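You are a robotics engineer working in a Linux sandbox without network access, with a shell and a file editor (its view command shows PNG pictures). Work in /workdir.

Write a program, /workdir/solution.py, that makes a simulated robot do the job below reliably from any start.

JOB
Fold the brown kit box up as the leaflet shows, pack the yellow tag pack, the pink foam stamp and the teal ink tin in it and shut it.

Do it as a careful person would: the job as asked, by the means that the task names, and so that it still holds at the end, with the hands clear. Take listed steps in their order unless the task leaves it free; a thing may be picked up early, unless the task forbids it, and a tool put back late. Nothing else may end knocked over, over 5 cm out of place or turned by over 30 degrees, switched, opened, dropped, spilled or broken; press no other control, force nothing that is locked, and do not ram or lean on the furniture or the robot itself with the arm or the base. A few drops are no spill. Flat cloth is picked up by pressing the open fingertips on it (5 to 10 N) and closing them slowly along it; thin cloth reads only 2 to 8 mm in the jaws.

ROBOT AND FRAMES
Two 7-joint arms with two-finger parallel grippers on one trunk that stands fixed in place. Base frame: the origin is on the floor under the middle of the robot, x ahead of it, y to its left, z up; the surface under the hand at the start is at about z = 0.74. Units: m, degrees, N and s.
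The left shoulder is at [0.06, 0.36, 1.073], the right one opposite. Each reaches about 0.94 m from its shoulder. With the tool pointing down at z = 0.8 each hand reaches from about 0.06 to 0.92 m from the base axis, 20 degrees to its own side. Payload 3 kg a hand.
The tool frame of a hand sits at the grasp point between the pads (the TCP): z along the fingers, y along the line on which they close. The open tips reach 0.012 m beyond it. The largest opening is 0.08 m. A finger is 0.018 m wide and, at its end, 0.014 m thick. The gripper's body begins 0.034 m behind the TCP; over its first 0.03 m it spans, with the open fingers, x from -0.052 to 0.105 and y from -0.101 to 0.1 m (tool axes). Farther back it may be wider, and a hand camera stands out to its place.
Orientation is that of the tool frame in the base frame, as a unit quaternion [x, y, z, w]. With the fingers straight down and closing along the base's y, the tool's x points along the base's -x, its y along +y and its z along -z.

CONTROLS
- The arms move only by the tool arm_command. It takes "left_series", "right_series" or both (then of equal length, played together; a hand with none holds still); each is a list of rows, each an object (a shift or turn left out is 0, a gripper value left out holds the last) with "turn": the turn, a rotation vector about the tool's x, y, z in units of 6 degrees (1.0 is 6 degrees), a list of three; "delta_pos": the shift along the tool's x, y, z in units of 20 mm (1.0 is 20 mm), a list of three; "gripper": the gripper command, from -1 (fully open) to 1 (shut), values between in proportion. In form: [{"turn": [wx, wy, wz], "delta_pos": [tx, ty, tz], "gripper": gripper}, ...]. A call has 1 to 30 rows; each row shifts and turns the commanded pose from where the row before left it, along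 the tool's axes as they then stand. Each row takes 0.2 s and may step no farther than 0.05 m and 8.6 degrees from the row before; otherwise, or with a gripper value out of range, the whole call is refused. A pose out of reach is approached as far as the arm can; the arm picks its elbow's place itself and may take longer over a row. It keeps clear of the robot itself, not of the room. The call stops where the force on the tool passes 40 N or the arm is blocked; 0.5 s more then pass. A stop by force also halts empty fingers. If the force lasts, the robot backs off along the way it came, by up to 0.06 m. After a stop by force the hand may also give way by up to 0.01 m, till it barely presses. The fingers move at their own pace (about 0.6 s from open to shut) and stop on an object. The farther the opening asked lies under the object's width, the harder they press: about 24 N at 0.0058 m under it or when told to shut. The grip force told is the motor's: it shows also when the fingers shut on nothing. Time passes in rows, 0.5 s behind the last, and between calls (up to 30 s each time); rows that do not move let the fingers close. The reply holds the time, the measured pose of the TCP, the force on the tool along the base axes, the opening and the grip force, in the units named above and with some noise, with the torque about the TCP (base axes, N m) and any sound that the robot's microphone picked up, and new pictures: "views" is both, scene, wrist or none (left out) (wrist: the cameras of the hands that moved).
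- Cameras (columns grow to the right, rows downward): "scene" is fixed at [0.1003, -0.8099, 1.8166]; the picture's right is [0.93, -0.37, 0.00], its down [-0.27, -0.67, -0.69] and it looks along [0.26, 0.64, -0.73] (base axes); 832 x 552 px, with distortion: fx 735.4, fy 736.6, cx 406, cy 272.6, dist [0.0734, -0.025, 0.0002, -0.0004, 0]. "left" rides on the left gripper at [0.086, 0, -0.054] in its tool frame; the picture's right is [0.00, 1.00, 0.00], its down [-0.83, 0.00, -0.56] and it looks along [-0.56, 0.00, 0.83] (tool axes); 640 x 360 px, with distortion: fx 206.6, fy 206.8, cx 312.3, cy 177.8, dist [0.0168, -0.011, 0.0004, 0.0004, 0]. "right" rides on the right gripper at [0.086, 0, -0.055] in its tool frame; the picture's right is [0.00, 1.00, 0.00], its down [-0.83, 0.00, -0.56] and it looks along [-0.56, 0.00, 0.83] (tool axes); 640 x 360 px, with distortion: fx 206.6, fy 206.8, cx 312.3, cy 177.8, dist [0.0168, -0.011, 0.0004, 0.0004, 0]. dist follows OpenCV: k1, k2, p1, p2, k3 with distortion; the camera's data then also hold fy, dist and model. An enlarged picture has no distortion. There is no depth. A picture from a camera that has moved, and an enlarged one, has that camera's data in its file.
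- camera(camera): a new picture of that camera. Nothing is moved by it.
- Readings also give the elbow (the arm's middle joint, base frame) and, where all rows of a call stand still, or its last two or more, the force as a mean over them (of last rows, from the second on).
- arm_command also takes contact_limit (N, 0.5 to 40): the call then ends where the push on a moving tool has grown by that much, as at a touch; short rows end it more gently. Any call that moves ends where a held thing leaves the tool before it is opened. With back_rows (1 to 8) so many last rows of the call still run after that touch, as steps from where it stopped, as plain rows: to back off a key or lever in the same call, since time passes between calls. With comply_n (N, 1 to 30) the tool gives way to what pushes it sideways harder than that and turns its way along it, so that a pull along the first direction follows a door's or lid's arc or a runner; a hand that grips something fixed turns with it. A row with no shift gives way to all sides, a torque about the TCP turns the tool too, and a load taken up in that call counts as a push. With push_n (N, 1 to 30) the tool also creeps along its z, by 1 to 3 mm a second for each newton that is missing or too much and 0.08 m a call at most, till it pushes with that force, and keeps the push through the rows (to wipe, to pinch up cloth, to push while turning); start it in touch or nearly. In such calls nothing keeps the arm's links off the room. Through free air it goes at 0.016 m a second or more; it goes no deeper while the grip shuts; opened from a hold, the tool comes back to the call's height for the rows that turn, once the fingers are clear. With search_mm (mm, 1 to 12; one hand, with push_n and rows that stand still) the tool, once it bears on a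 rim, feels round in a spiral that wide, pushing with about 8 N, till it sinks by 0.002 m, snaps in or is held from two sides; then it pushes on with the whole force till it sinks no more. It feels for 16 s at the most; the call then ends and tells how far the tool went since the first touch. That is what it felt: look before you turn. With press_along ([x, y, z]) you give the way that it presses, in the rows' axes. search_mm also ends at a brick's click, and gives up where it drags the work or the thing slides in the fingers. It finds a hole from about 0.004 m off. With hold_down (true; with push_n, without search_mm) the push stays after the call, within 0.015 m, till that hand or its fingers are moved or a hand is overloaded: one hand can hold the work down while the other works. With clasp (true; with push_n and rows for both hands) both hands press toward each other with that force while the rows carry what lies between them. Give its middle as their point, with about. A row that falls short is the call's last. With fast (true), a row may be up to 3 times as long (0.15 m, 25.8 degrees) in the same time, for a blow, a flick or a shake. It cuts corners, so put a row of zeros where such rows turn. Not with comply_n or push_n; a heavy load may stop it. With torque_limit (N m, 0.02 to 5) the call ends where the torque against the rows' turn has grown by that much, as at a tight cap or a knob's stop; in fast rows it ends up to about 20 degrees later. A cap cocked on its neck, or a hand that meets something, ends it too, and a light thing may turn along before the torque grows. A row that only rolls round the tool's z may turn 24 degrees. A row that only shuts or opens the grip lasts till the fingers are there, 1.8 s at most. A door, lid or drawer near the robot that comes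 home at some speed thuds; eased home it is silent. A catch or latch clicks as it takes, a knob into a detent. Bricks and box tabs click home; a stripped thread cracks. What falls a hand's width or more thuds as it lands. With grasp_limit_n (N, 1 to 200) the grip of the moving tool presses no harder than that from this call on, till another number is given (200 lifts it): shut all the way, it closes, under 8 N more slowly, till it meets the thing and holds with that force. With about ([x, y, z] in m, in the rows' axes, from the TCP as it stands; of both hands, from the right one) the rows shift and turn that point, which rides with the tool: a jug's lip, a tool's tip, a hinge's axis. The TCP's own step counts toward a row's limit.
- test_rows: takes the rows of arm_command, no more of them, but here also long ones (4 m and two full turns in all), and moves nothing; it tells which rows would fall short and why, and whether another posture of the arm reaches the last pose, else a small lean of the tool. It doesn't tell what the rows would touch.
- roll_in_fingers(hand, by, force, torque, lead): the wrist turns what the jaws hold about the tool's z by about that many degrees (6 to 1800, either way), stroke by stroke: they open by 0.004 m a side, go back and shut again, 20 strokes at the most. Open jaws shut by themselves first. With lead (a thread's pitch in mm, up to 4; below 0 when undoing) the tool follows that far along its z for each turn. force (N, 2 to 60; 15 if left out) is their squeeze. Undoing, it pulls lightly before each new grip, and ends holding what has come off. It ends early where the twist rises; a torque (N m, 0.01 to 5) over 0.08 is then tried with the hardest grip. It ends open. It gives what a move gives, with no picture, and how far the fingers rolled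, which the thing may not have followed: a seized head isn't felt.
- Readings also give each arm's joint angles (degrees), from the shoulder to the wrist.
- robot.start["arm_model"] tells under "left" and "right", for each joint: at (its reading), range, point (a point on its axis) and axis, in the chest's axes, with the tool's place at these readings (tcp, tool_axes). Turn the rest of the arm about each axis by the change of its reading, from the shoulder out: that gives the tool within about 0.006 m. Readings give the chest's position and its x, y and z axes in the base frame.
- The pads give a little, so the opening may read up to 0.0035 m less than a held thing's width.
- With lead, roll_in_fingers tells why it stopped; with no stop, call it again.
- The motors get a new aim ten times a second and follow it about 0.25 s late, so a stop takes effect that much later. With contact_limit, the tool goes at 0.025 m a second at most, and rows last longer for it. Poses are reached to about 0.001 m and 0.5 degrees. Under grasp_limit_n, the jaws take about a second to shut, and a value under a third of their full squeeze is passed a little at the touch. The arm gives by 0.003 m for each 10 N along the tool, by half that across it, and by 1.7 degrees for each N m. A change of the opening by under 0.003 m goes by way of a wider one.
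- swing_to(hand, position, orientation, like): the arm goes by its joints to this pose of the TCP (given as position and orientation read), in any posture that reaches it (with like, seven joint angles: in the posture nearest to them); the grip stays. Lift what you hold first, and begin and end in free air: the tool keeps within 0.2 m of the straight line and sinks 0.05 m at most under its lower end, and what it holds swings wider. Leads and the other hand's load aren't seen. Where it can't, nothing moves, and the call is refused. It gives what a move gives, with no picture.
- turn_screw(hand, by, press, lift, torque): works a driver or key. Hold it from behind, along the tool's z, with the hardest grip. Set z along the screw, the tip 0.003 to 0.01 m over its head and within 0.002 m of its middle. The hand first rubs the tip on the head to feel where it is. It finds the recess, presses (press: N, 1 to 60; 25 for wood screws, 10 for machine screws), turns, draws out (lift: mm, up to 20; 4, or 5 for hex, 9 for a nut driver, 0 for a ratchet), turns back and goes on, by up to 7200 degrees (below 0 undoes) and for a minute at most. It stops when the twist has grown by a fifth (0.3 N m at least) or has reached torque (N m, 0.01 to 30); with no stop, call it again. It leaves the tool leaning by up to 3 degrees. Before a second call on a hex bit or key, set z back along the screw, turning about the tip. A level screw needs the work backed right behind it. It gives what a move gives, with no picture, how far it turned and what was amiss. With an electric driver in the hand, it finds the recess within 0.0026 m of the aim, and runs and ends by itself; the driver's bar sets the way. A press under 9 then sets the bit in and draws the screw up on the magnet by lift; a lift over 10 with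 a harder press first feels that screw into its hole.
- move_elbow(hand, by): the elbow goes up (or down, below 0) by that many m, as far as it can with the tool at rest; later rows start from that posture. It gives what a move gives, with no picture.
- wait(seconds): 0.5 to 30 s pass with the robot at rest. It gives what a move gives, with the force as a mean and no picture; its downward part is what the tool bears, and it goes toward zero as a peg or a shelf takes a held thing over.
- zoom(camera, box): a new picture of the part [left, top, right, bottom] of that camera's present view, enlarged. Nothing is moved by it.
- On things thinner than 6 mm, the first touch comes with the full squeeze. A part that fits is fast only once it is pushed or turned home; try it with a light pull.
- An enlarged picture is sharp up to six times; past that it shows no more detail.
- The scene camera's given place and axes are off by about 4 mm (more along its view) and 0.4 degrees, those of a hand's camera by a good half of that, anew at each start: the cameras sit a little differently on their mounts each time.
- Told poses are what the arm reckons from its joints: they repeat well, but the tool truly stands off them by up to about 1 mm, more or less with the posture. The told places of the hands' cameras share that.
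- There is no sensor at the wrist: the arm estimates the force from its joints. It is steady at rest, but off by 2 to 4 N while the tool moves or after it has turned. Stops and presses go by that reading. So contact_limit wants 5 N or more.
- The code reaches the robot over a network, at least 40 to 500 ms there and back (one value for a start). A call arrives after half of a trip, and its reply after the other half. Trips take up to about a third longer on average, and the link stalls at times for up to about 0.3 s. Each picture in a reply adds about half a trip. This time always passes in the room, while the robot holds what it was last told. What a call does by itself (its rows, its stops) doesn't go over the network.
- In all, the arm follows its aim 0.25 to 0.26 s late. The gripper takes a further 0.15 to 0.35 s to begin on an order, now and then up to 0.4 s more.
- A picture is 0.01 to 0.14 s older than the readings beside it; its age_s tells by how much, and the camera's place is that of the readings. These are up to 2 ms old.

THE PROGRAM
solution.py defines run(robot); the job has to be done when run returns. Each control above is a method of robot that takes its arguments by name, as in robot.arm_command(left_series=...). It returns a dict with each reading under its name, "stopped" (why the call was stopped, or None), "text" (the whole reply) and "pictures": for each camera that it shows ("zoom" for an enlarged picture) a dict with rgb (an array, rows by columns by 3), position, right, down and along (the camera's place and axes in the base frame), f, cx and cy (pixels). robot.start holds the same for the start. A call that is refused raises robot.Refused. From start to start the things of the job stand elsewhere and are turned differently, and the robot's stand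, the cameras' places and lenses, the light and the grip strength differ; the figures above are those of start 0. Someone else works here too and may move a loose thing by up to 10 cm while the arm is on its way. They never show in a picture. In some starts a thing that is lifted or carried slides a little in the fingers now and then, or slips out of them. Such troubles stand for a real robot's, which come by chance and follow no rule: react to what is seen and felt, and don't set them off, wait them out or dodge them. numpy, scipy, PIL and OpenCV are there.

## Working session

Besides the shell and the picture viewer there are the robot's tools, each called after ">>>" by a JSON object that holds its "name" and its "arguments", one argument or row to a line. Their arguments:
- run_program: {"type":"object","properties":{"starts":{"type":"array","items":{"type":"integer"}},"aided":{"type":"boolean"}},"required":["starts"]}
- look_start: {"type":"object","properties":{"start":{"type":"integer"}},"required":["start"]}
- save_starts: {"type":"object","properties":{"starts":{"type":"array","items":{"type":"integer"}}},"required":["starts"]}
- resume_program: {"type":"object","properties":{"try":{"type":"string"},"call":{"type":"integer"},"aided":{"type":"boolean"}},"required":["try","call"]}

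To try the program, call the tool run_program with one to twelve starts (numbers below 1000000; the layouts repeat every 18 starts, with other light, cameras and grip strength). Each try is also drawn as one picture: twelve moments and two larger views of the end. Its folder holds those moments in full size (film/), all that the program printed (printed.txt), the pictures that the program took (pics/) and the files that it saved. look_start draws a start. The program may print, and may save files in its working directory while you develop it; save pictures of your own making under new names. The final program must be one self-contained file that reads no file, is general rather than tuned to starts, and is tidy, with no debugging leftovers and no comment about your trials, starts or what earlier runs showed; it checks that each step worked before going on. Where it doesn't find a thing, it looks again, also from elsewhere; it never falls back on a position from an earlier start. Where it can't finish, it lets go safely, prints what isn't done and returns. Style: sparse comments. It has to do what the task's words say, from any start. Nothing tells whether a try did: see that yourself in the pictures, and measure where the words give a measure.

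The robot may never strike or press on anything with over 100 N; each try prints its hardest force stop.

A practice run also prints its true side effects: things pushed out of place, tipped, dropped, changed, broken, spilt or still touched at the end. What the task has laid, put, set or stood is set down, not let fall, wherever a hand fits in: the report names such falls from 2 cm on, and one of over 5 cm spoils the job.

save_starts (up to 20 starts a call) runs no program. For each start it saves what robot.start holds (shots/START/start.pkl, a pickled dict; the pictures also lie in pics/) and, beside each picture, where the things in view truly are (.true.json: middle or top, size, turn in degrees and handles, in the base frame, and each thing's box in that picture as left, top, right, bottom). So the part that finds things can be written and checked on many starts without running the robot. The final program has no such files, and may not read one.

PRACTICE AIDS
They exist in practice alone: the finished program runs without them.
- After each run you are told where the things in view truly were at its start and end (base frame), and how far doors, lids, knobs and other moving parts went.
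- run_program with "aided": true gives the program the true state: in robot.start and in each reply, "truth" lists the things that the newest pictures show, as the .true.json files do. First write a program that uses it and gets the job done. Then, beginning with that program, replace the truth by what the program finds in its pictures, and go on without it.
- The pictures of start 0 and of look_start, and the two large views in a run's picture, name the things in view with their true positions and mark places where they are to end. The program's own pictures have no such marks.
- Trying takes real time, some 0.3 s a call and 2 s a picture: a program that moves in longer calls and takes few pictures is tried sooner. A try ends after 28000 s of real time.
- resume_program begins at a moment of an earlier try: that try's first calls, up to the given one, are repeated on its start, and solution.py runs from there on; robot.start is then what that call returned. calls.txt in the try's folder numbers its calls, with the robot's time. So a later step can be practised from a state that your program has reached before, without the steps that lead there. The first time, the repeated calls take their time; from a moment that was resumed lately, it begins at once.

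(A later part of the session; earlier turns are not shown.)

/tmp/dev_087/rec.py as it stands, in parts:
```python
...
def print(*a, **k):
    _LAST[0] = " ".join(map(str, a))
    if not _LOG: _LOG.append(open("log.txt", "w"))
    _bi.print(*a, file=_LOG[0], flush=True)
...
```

View /tmp/ends.png

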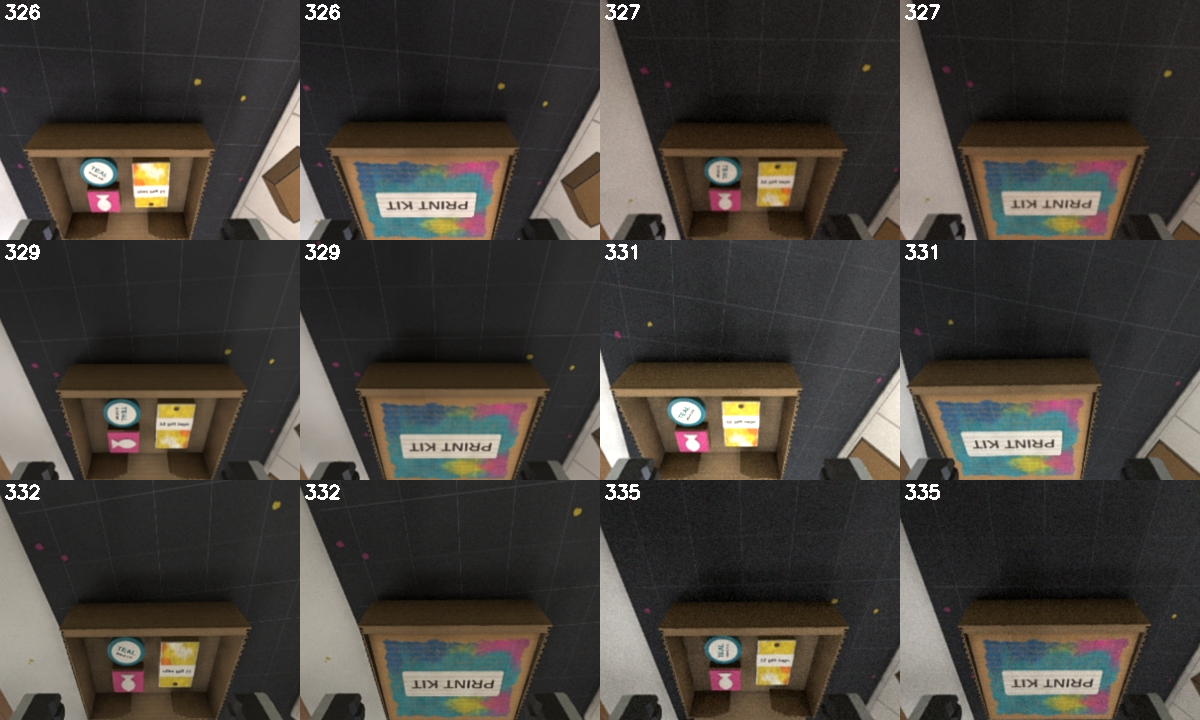

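View /workdir/runs/088_start332/film.png

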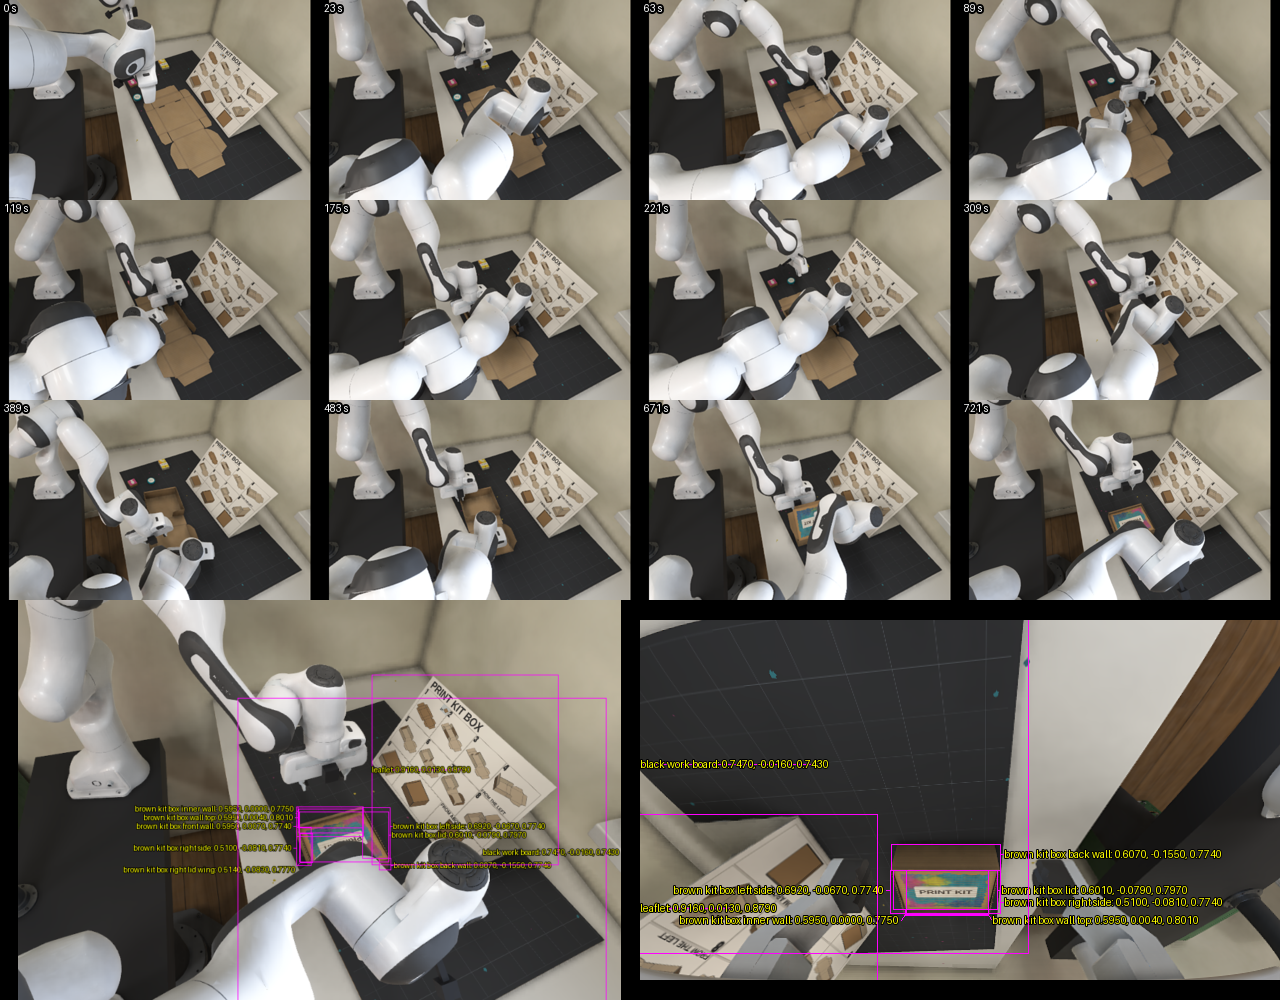

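```bash
cd /workdir; grep -n "#" solution.py; grep -n "print(" solution.py
```

```text
20:TIP = 0.0123                                # fingertips beyond the TCP
21:FINGER, HALF_FINGER = 0.0137, 0.0085        # a fingertip's thickness and half width
23:CAMERA = (0.086, 0, -0.055 - TIP)           # in tool axes from the fingertips
25:SWIVEL = {"left": 0, "right": 36}           # the right elbow stands out, so that the forearms clear each other
32:# ---------------------------------------------------------------- poses
34:Pose = namedtuple("Pose", "tip R width")    # tip: the middle between the fingertips
76:# ---------------------------------------------------------------- arms
83:        self.origin, self.axes = np.array([0.6, 0, BOARD_Z]), np.eye(3)     # the middle of the work space, till the box is found
217:# ---------------------------------------------------------------- the box
219:HALF = 0.0015                               # half the card's thickness; the creases lie at this height
253:# ---------------------------------------------------------------- folding
255:SQUEEZE_LEAST = 9                           # N, both hands together, when they have bent the wings inward
662:# ---------------------------------------------------------------- packing
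664:Item = namedtuple("Item", "colour plain half corner height symmetry slot")        # plain: the colour of its other faces
790:            height = 0.056 if self.inside(name) else 0.025 - 0.14 * grasp.R[2, 0]      # a lean brings the camera down
810:            if self.rig.aimed("left").tip[2] > 0.048 and abs(grasp.R[1, 1]) > 0.4:      # shutting would drag the front wall
877:# ---------------------------------------------------------------- seeing
879:PRINT = len(PANELS) + 1                     # label of the print on the lid's outside
1058:        white = np.minimum(white, cv2.morphologyEx(np.float32(own > 0.3), cv2.MORPH_CLOSE, disc))       # labels, not the table
1144:        self.fallen = {}                    # items known only by their outline, and its symmetry
1184:            state[:2] -= np.clip((state - self.state())[:2] / 2, -0.002, 0.002)       # a single view is itself unsure by this much
1263:        crosswise = np.abs(sincos(yaw - heading(self.rig.axes)))        # in doubt it still lies as it was carried
1269:# ---------------------------------------------------------------- the job
1271:OPENED = {"back wall": 42, "lid": 11}       # where the raised lid comes to rest
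1292:            print(f"on the way to a view: {hitch}")
1312:                print(f"looking at the box: {hitch}")
1362:                print(f"{name}: {hitch}")
1498:                print(f"Giving up: {hitch}. Not done: {', '.join(list(stages)[index:])}.")
1504:        print("The box is folded, packed and shut.")
```

```bash
cd /workdir/runs; ls 088_start332; head -5 088_start332/calls.txt | cut -c1-300; echo ...; for d in 087_* 088_*; do echo "$d calls=$(wc -l < $d/calls.txt) last=$(tail -1 $d/calls.txt | cut -c1-80) slip=$(grep -c -i -E 'slip|left the|leaves|thud|fell|drop' $d/calls.txt)"; done; sed -n 1340,1508p /workdir/solution.py
```

```text
calls.txt
film
film.png
pics
printed.txt
solution.py
1 2.5 s arm_command
2 6.4 s arm_command
3 8.1 s move_elbow
4 8.5 s camera
5 9.0 s camera
...
087_start302 calls=318 last=318 570.8 s camera slip=0
087_start304 calls=359 last=359 604.8 s camera slip=0
087_start306 calls=361 last=361 672.5 s camera slip=0
087_start307 calls=334 last=334 609.9 s camera slip=0
087_start310 calls=332 last=332 576.0 s camera slip=0
087_start312 calls=346 last=346 629.5 s camera slip=0
087_start315 calls=322 last=322 677.6 s camera slip=0
087_start316 calls=330 last=330 586.2 s camera slip=0
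087_start318 calls=344 last=344 581.1 s camera slip=0
087_start319 calls=334 last=334 693.2 s camera slip=0
087_start321 calls=326 last=326 598.0 s camera slip=0
087_start323 calls=333 last=333 573.6 s camera slip=0
088_start326 calls=349 last=349 600.5 s camera slip=0
088_start327 calls=320 last=320 606.4 s camera slip=0
088_start329 calls=331 last=331 569.8 s camera slip=0
088_start331 calls=336 last=336 571.1 s camera slip=0
088_start332 calls=359 last=359 720.5 s camera slip=0
088_start335 calls=357 last=357 605.2 s camera slip=0
        if not seen or self.packer.misses > 1:
            spots = [self.packer.prism(name).centre[:2]] if seen else [(0, EAR_Y), (0, 0.23), (0, 0.38)]
            if not (self.seek_fallen(name, spots) or self.seek(name)):
                raise Hitch(f"the {name} is not to be seen")

    def loosen(self):
        """Let go of whatever the fingers press on, without dragging or dropping it."""
        if self.packer.holding():
            self.packer.lower(above(self.rig.aimed("left"), 0.008 - self.rig.aimed("left").tip[2]))
        for hand in HANDS:
            if self.rig.reply[hand + "_finger_force"] > 2 and self.rig.width(hand) > 0.001:
                with suppress(Hitch):
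                    self.rig.release(hand, min(OPEN, max(0.03, self.rig.width(hand) + 0.01)))

    def attempt(self, name, act, done, look, tries=3):
        """Act and look until it is done; tells whether it is."""
        for _ in range(tries):
            if done():
                break
            try:
                act()
            except Hitch as hitch:
                print(f"{name}: {hitch}")
                self.loosen()
            look()
        return done()

    def crease(self, name, act, station, least, *outcomes, sound=""):
        """A folding step at its station: done when these hinges rest beyond their least angles and its sound was heard."""
        def act_there():
            station()
            act()

        def done():
            return all(self.eyes.angle[hinge] > angle for hinge, angle in least.items()) and sound in self.rig.heard

        def look():
            self.survey(*outcomes)
            if not done():
                self.eyes.locate(self.views + self.box_views(nearer=0.07), outcomes, (0,))
        if not self.attempt(name, act_there, done, look, 5):
            raise Hitch(f"the step '{name}' did not hold")

    def inset(self):
        edge, axes = self.eyes.board
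        return (self.rig.origin - edge) @ axes[:, 0]

    def line(self, inset, y):
        """Where the line this far in from the board's near edge has this y."""
        (x0, y0, _), (s, c) = self.eyes.board[0], sincos(heading(self.eyes.board[1]))
        return x0 + (inset - (y - y0) * s) / c

    def handy_x(self, y, to_leaflet):
        farthest = min(self.line(self.eyes.leaflet - to_leaflet, y + dy) for dy in (-0.2, 0.13))
        return max(min(0.56, farthest), *(self.line(0.1, y + dy) for dy in (-0.08, 0.08)))

    def station(self, hand, side, x, y, yaw, near=0.01):
        """Each group of steps has a place where the arms reach well and keep clear of each other; gives the way to get there."""
        rig, origin = self.rig, np.array([x, y, BOARD_Z])
        return lambda: self.attempt("carry", lambda: self.fold.carry(hand, side, origin, yaw),
                                    lambda: np.linalg.norm(rig.origin - origin) < near and abs(heading(rig.axes) - yaw) < 4, self.survey)

    def begin(self):
        eyes = self.eyes
        views = eyes.look(*HANDS, pictures=self.rig.robot.start["pictures"])
        if not eyes.find_blank(views, 0.2):
            views = self.box_views(0.15)
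            if not eyes.find_blank(views, 0.25):
                raise Hitch("the blank is not to be seen")
        closer = self.box_views()
        if not (eyes.find_blank(views + closer, 0) or eyes.find_blank(closer, 0.15)):
            raise Hitch("the blank is not to be seen")
        eyes.find_board(views + closer)
        self.home_y, self.home_yaw = self.rig.origin[1], heading(eyes.board[1])
        if not self.seek(*ITEMS):
            raise Hitch("not all the items are to be seen")

    def make_room(self):
        packer = self.packer
        for name in ITEMS:
            if not self.attempt("park", lambda: packer.move(name), lambda: not packer.in_the_way(name), lambda: self.check_item(name), 8):
                raise Hitch(f"the {name} lies in the way")

    def sides(self):
        def station():
            self.attempt("shove", lambda: self.fold.shove(self.inset() - 0.1), lambda: self.inset() < 0.108, self.survey)
        for end, act in (("far", self.fold.far_side), ("near", self.fold.near_side)):
            self.crease(f"{end} side", act, station, {f"{end} side": 70}, {f"{end} side": 85, f"{end} front ear": -12, f"{end} back ear": -12})

    def tray_station(self):
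        y = min(self.home_y, -0.04)
        return self.station("right", 1, self.handy_x(y, 0.212), y, max(self.home_yaw, 0))

    def front_ears(self):
        ears = ("far front ear", "near front ear")
        self.crease("front ears", self.fold.front_ears, self.tray_station(), dict.fromkeys(ears, 70), dict.fromkeys(ears, 86))

    def front_wall(self):
        self.rig.heard = ""
        self.crease("front wall", self.fold.front_wall, self.tray_station(), {"front wall": 70},
                    LATCHED, {"front wall": 46, "wall top": 54, "inner wall": 58}, sound="click")
        self.eyes.fixed = LATCHED
        self.eyes.locate(self.views)

    def back_ears(self):
        ears = ("far back ear", "near back ear")
        self.crease("back ears", self.fold.back_ears, self.tray_station(), dict.fromkeys(ears, 75), dict.fromkeys(ears, 90))

    def wings_and_flap(self):
        y = min(self.home_y + 0.1, 0.06)
        station = self.station("left", 1, self.line(0.097, y - 0.2), y, min(self.home_yaw, 0))
        self.crease("far wing", self.fold.far_wing, station, {"far wing": 45}, {"far wing": 61})
        self.crease("near wing", self.fold.near_wing, station, {"near wing": 45}, {"near wing": 61})
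        station = self.station("left", -1, self.handy_x(y, 0.182), y, 0, 0.025)
        self.crease("flap", self.fold.start_flap, station, {"flap": 22}, {"flap": 41})
        self.crease("flap crease", self.fold.crease_flap, station, {"flap": 76}, {"flap": 90})

    def lid_station(self, near):
        y = max(self.home_y - 0.14, -0.075)
        return self.station("left", -1, self.handy_x(y, 0.182), y, 3, near)

    def back_wall(self):
        def act():
            self.lid_moved = True
            self.fold.back_wall()
        self.crease("back wall", act, self.lid_station(0.01), {"back wall": 25}, OPENED)

    def pack(self):
        packer = self.packer
        for name in ITEMS:
            self.attempt("pack", lambda: packer.move(name, ITEMS[name].slot), lambda: packer.packed(name), lambda: self.check_item(name), 10)
            if not packer.inside(name):
                raise Hitch(f"the {name} is not in the box")

    def shut(self):
        def is_open():
            return self.eyes.angle["lid"] < 30

        def act():
            angle = self.eyes.angle
            if is_open():
                self.fold.lower_lid()
            elif angle["back wall"] < 82 or min(angle["far wing"], angle["near wing"]) < 70:
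                raise Hitch("the lid is half shut with a wing outside")
            if angle["lid"] < 79:
                self.fold.tuck(np.clip(angle["lid"] - 1, 66, 72))
            self.fold.press_lid()
        self.crease("shut", act, lambda: is_open() and self.lid_station(0.025)(), {"back wall": 82, "lid": 85, "far wing": 60, "near wing": 60},
                    SHUT, OPENED, {"back wall": 70, "lid": 40}, {**SHUT, "lid": 73})

    def run(self):
        stages = {"finding the things": self.begin, "making room": self.make_room, "sides up": self.sides, "front ears in": self.front_ears,
                  "front wall up and latched": self.front_wall, "back ears in": self.back_ears, "wings and flap up": self.wings_and_flap,
                  "back wall up": self.back_wall, "packing": self.pack, "shutting the lid": self.shut}
        for index, work in enumerate(stages.values()):
            try:
                work()
            except Hitch as hitch:
                print(f"Giving up: {hitch}. Not done: {', '.join(list(stages)[index:])}.")
                self.loosen()
                for hand in HANDS:
                    with suppress(Hitch):
                        self.rig.go(**{hand: above(self.rig.aimed(hand), max(0, 0.16 - self.rig.aimed(hand).tip[2]))})
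                return
        print("The box is folded, packed and shut.")


def run(robot):
    Job(robot).run()
```

```bash
cd /workdir/runs; awk 'NR>250' 088_start332/calls.txt | cut -c1-160; sed -n 760,876p /workdir/solution.py
```

```text
251 512.1 s arm_command
252 512.5 s camera
253 513.0 s camera
254 515.2 s arm_command
255 516.5 s arm_command
256 518.7 s arm_command
257 519.8 s arm_command
258 522.2 s arm_command
259 523.9 s arm_command
260 525.6 s arm_command
261 528.5 s arm_command
262 534.7 s arm_command
263 539.7 s wait
264 543.1 s arm_command
265 544.6 s arm_command
266 546.4 s arm_command
267 547.7 s arm_command
268 548.8 s arm_command
269 550.8 s arm_command
270 551.2 s camera
271 551.8 s camera
272 554.3 s arm_command
273 555.4 s arm_command
274 556.9 s arm_command
275 559.6 s swing_to
276 562.3 s arm_command
277 562.7 s camera
278 565.1 s arm_command
279 565.5 s camera
280 567.9 s arm_command
281 570.0 s arm_command
282 571.6 s arm_command
283 573.1 s arm_command
284 577.4 s arm_command
285 580.8 s arm_command
286 582.2 s arm_command
287 584.3 s arm_command
288 586.0 s arm_command
289 587.1 s arm_command
290 589.0 s arm_command
291 589.3 s camera
292 589.9 s camera
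293 592.4 s arm_command
294 593.4 s arm_command
295 594.9 s arm_command
296 596.9 s swing_to
297 598.6 s arm_command
298 598.9 s camera
299 601.3 s arm_command
300 601.7 s camera
301 604.1 s arm_command
302 606.4 s arm_command
303 608.0 s arm_command
304 609.5 s arm_command
305 613.2 s arm_command
306 616.7 s arm_command
307 618.0 s arm_command
308 620.0 s arm_command
309 621.7 s arm_command
310 622.8 s arm_command
311 624.8 s arm_command
312 625.2 s camera
313 625.7 s camera
314 628.3 s arm_command
315 629.4 s arm_command
316 630.8 s arm_command
317 632.6 s swing_to
318 634.1 s arm_command
319 634.5 s camera
320 637.0 s arm_command
321 637.5 s camera
322 640.0 s arm_command
323 642.2 s arm_command
324 643.9 s arm_command
325 645.0 s arm_command
326 648.4 s arm_command
327 651.8 s arm_command
328 653.3 s arm_command
329 655.4 s arm_command
330 657.0 s arm_command
331 658.1 s arm_command
332 659.9 s arm_command
333 660.3 s camera
334 660.9 s camera
335 665.0 s arm_command
336 667.1 s arm_command
337 671.4 s arm_command
338 675.2 s wait
339 677.3 s arm_command
340 679.4 s arm_command
341 682.9 s arm_command
342 685.8 s arm_command
343 689.9 s arm_command
344 692.6 s arm_command
345 694.0 s move_elbow
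346 696.0 s arm_command
347 698.3 s arm_command
348 698.7 s camera
349 700.8 s arm_command
350 702.7 s arm_command
351 705.2 s arm_command
352 706.7 s arm_command
353 712.2 s arm_command
354 714.1 s arm_command
355 715.2 s arm_command
356 718.1 s arm_command
357 719.5 s move_elbow
358 720.0 s camera
359 720.5 s camera
        self.go(left=[in_lane(pose), pose], step=0.03)

    def hover(self, pose):
        """Go there with the empty hand, by the joints, so that the elbow stays off the wall."""
        self.withdraw()
        self.go(left=above(self.rig.aimed("left"), max(0, 0.13 - self.rig.aimed("left").tip[2]))._replace(width=pose.width))
        with suppress(Hitch):
            self.rig.swing("left", above(in_lane(pose), 0.03))
        self.go(left=[in_lane(pose), pose], hold=1)

    def look_again(self, name):
        """How far the item lies from where it was thought to."""
        before = self.prism(name)
        if name not in self.eyes.find_items(self.eyes.look("left")):
            raise Hitch(f"the {name} is no longer there")
        now, turn = self.prism(name), ITEMS[name].symmetry
        return (now.centre - before.centre)[:2], abs((now.yaw - before.yaw + turn / 2) % turn - turn / 2)

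    def holding(self):
        return 0.04 < self.rig.width("left") < 0.053 and self.rig.reply["left_finger_force"] > 5

    def reach(self, name):
        """Look from above and once more just before the grasp, since the item may be moved meanwhile."""
        for _ in range(5):
            self.hover(above(self.plan_grasp(name), 0.1))
            self.rig.settle("left")
            shift, turn = self.look_again(name)
            if np.linalg.norm(shift) > 0.015 or turn > 15:
                continue
            grasp = self.plan_grasp(name)
            height = 0.056 if self.inside(name) else 0.025 - 0.14 * grasp.R[2, 0]      # a lean brings the camera down
            self.go(left=[above(grasp, 0.1), above(grasp, height)], hold=2)
            shift, turn = self.look_again(name)
            if np.linalg.norm(shift) < 0.007 and turn < 10:
                self.go(left=grasp, step=0.005, contact_limit=12)
                return
        raise Hitch(f"the {name} does not lie still")

    def lower(self, pose):
        """Down to the pose, or till the first touch."""
        with suppress(Hitch):
            self.go(left=pose, step=0.005, contact_limit=8)

    def pick(self, name):
        """Where close looks are of no help, go by the last view from farther off."""
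        self.set_down.discard(name)
        if name in self.eyes.fallen or self.misses > 2:
            grasp = self.plan_grasp(name)
            self.hover(above(grasp, 0.1))
            self.lower(grasp)
            if self.rig.aimed("left").tip[2] > 0.048 and abs(grasp.R[1, 1]) > 0.4:      # shutting would drag the front wall
                raise Hitch(f"the fingers do not fit round the {name}")
        else:
            self.reach(name)
        self.go(left=moved(self.rig.aimed("left"), width=0.0), hold=3)
        if not self.holding():
            raise Hitch(f"the {name} is not in the fingers")
        return self.rig.aimed("left")

    def put(self, name, place):
        self.travel(above(place, 0.08 - place.tip[2]))
        if not self.holding():
            raise Hitch(f"the {name} has slipped")
        self.go(left=above(place, 0.008), step=0.005, contact_limit=10)
        self.go(left=place, step=0.004)
        self.go(left=moved(place, width=2 * ITEMS[name].half[0] + 0.007), hold=3)
        self.go(left=above(place, 0.08), step=0.02)

    def free_spot(self, name, R, nearest=0.27):
        start = self.prism(name).centre
        others = [self.prism(other) for other in self.eyes.items if other != name]
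        shape = np.r_[underside(0.064) @ R.T + 0.006 * EZ, grid((-.024, .024), (-.043, 0, .043), 0)]
        spots = np.array(grid(np.arange(-0.11, 0.08, 0.02), np.arange(nearest, nearest + 0.09, 0.02), 0))
        spots = [spot for spot in spots if (self.rig.origin + self.rig.axes @ spot)[0] > 0.42]
        return max(spots, key=lambda spot: min(0.02, *(clearance(shape + spot, o) for o in others)) - 0.02 * np.linalg.norm(spot - start))

    def lay_flat(self, name):
        """An item that stood on its edge or leant on the front wall comes to lie flat when it is set down at a slant."""
        R, nearest = (facing(90, 30), 0.16) if self.inside(name) else (facing(90, -30), 0.27)
        place = touch(self.free_spot(name, R, nearest) + 0.015 * EZ, R)
        self.go(left=above(self.pick(name), 0.09), step=0.01)
        self.travel(touch(place.tip + 0.1 * EZ, facing(90)))
        self.go(left=above(place, 0.07), turn=3)
        self.lower(place)
        self.go(left=moved(self.rig.aimed("left"), width=0.07), hold=5)
        self.go(left=[above(self.rig.aimed("left"), 0.07), touch(place.tip + 0.1 * EZ, facing(90))], step=0.02, turn=4)

    def transfer(self, name, slot):
        """Set the item down in its slot; without one, or when grasped at a slant, on a free spot. If that fails, put it back."""
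        grasp = self.pick(name)
        lean = -np.degrees(np.arcsin(grasp.R[2, 0]))
        place = np.r_[slot, 2 * HALF] if slot and lean < 4 else self.free_spot(name, facing(90, lean))
        try:
            self.put(name, touch(place + (grasp.tip[2] - self.prism(name).centre[2] + 0.001) * EZ, facing(90, lean)))
        except Hitch:
            if self.holding():
                self.put(name, grasp)
            raise

    def move(self, name, slot=None):
        self.misses += 1
        if name in self.eyes.fallen and name not in self.set_down:
            self.lay_flat(name)
        else:
            self.transfer(name, slot)
        self.set_down.add(name)
        self.misses = 0

    def in_the_way(self, name):
        """Whether the item lies where the blank will be pushed."""
        edge = np.array(grid(np.linspace(-0.18, 0.092, 40), (0.16, 0.18, 0.199), 0))
        return clearance(edge, self.prism(name)) < 0.005

    def packed(self, name):
        return name in self.set_down and np.linalg.norm(self.prism(name).centre[:2] - ITEMS[name].slot) < 0.012
```

```bash
cd /workdir/runs; python3 - <<'E'
import glob, numpy as np
for d in sorted(glob.glob('087_*')+glob.glob('088_*')):
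    L=[l.split() for l in open(d+'/calls.txt')]
    t=np.array([float(l[1]) for l in L]); n=[l[3] for l in L]; dt=np.diff(np.r_[0,t])
    cam=[x for x,k in zip(dt,n) if k=='camera']
    print(d, 'time %.0f'%t[-1], 'calls',len(L),'swings',n.count('swing_to'),'cameras',len(cam),'median camera call %.2f s'%np.median(cam), 'swing times', [int(x) for x,k in zip(t,n) if k=='swing_to'])
E
for d in 087_* 088_*; do cmp -s $d/solution.py /workdir/solution.py || echo "$d differs"; done; python3 -m py_compile /workdir/solution.py && echo compiles
```

```text
087_start302 time 571 calls 318 swings 4 cameras 46 median camera call 0.10 s swing times [7, 430, 461, 491]
087_start304 time 605 calls 359 swings 5 cameras 53 median camera call 0.10 s swing times [7, 19, 468, 498, 531]
087_start306 time 672 calls 361 swings 5 cameras 55 median camera call 0.30 s swing times [9, 25, 525, 560, 592]
087_start307 time 610 calls 334 swings 4 cameras 48 median camera call 0.20 s swing times [7, 466, 500, 531]
087_start310 time 576 calls 332 swings 4 cameras 48 median camera call 0.10 s swing times [7, 438, 467, 498]
087_start312 time 630 calls 346 swings 4 cameras 48 median camera call 0.20 s swing times [8, 480, 512, 546]
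087_start315 time 678 calls 322 swings 4 cameras 47 median camera call 0.50 s swing times [8, 511, 548, 585]
087_start316 time 586 calls 330 swings 5 cameras 48 median camera call 0.20 s swing times [8, 438, 469, 501, 507]
087_start318 time 581 calls 344 swings 6 cameras 52 median camera call 0.10 s swing times [7, 17, 25, 447, 477, 506]
087_start319 time 693 calls 334 swings 4 cameras 48 median camera call 0.50 s swing times [9, 527, 565, 602]
087_start321 time 598 calls 326 swings 4 cameras 47 median camera call 0.20 s swing times [8, 454, 486, 517]
087_start323 time 574 calls 333 swings 4 cameras 49 median camera call 0.10 s swing times [8, 442, 471, 499]
088_start326 time 600 calls 349 swings 5 cameras 51 median camera call 0.10 s swing times [8, 458, 488, 517, 526]
088_start327 time 606 calls 320 swings 4 cameras 46 median camera call 0.30 s swing times [8, 461, 494, 526]
088_start329 time 570 calls 331 swings 4 cameras 48 median camera call 0.10 s swing times [8, 437, 465, 494]
088_start331 time 571 calls 336 swings 5 cameras 48 median camera call 0.10 s swing times [8, 236, 437, 467, 497]
088_start332 time 720 calls 359 swings 4 cameras 54 median camera call 0.40 s swing times [25, 559, 596, 632]
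088_start335 time 605 calls 357 swings 4 cameras 53 median camera call 0.10 s swing times [9, 474, 500, 529]
compiles
```

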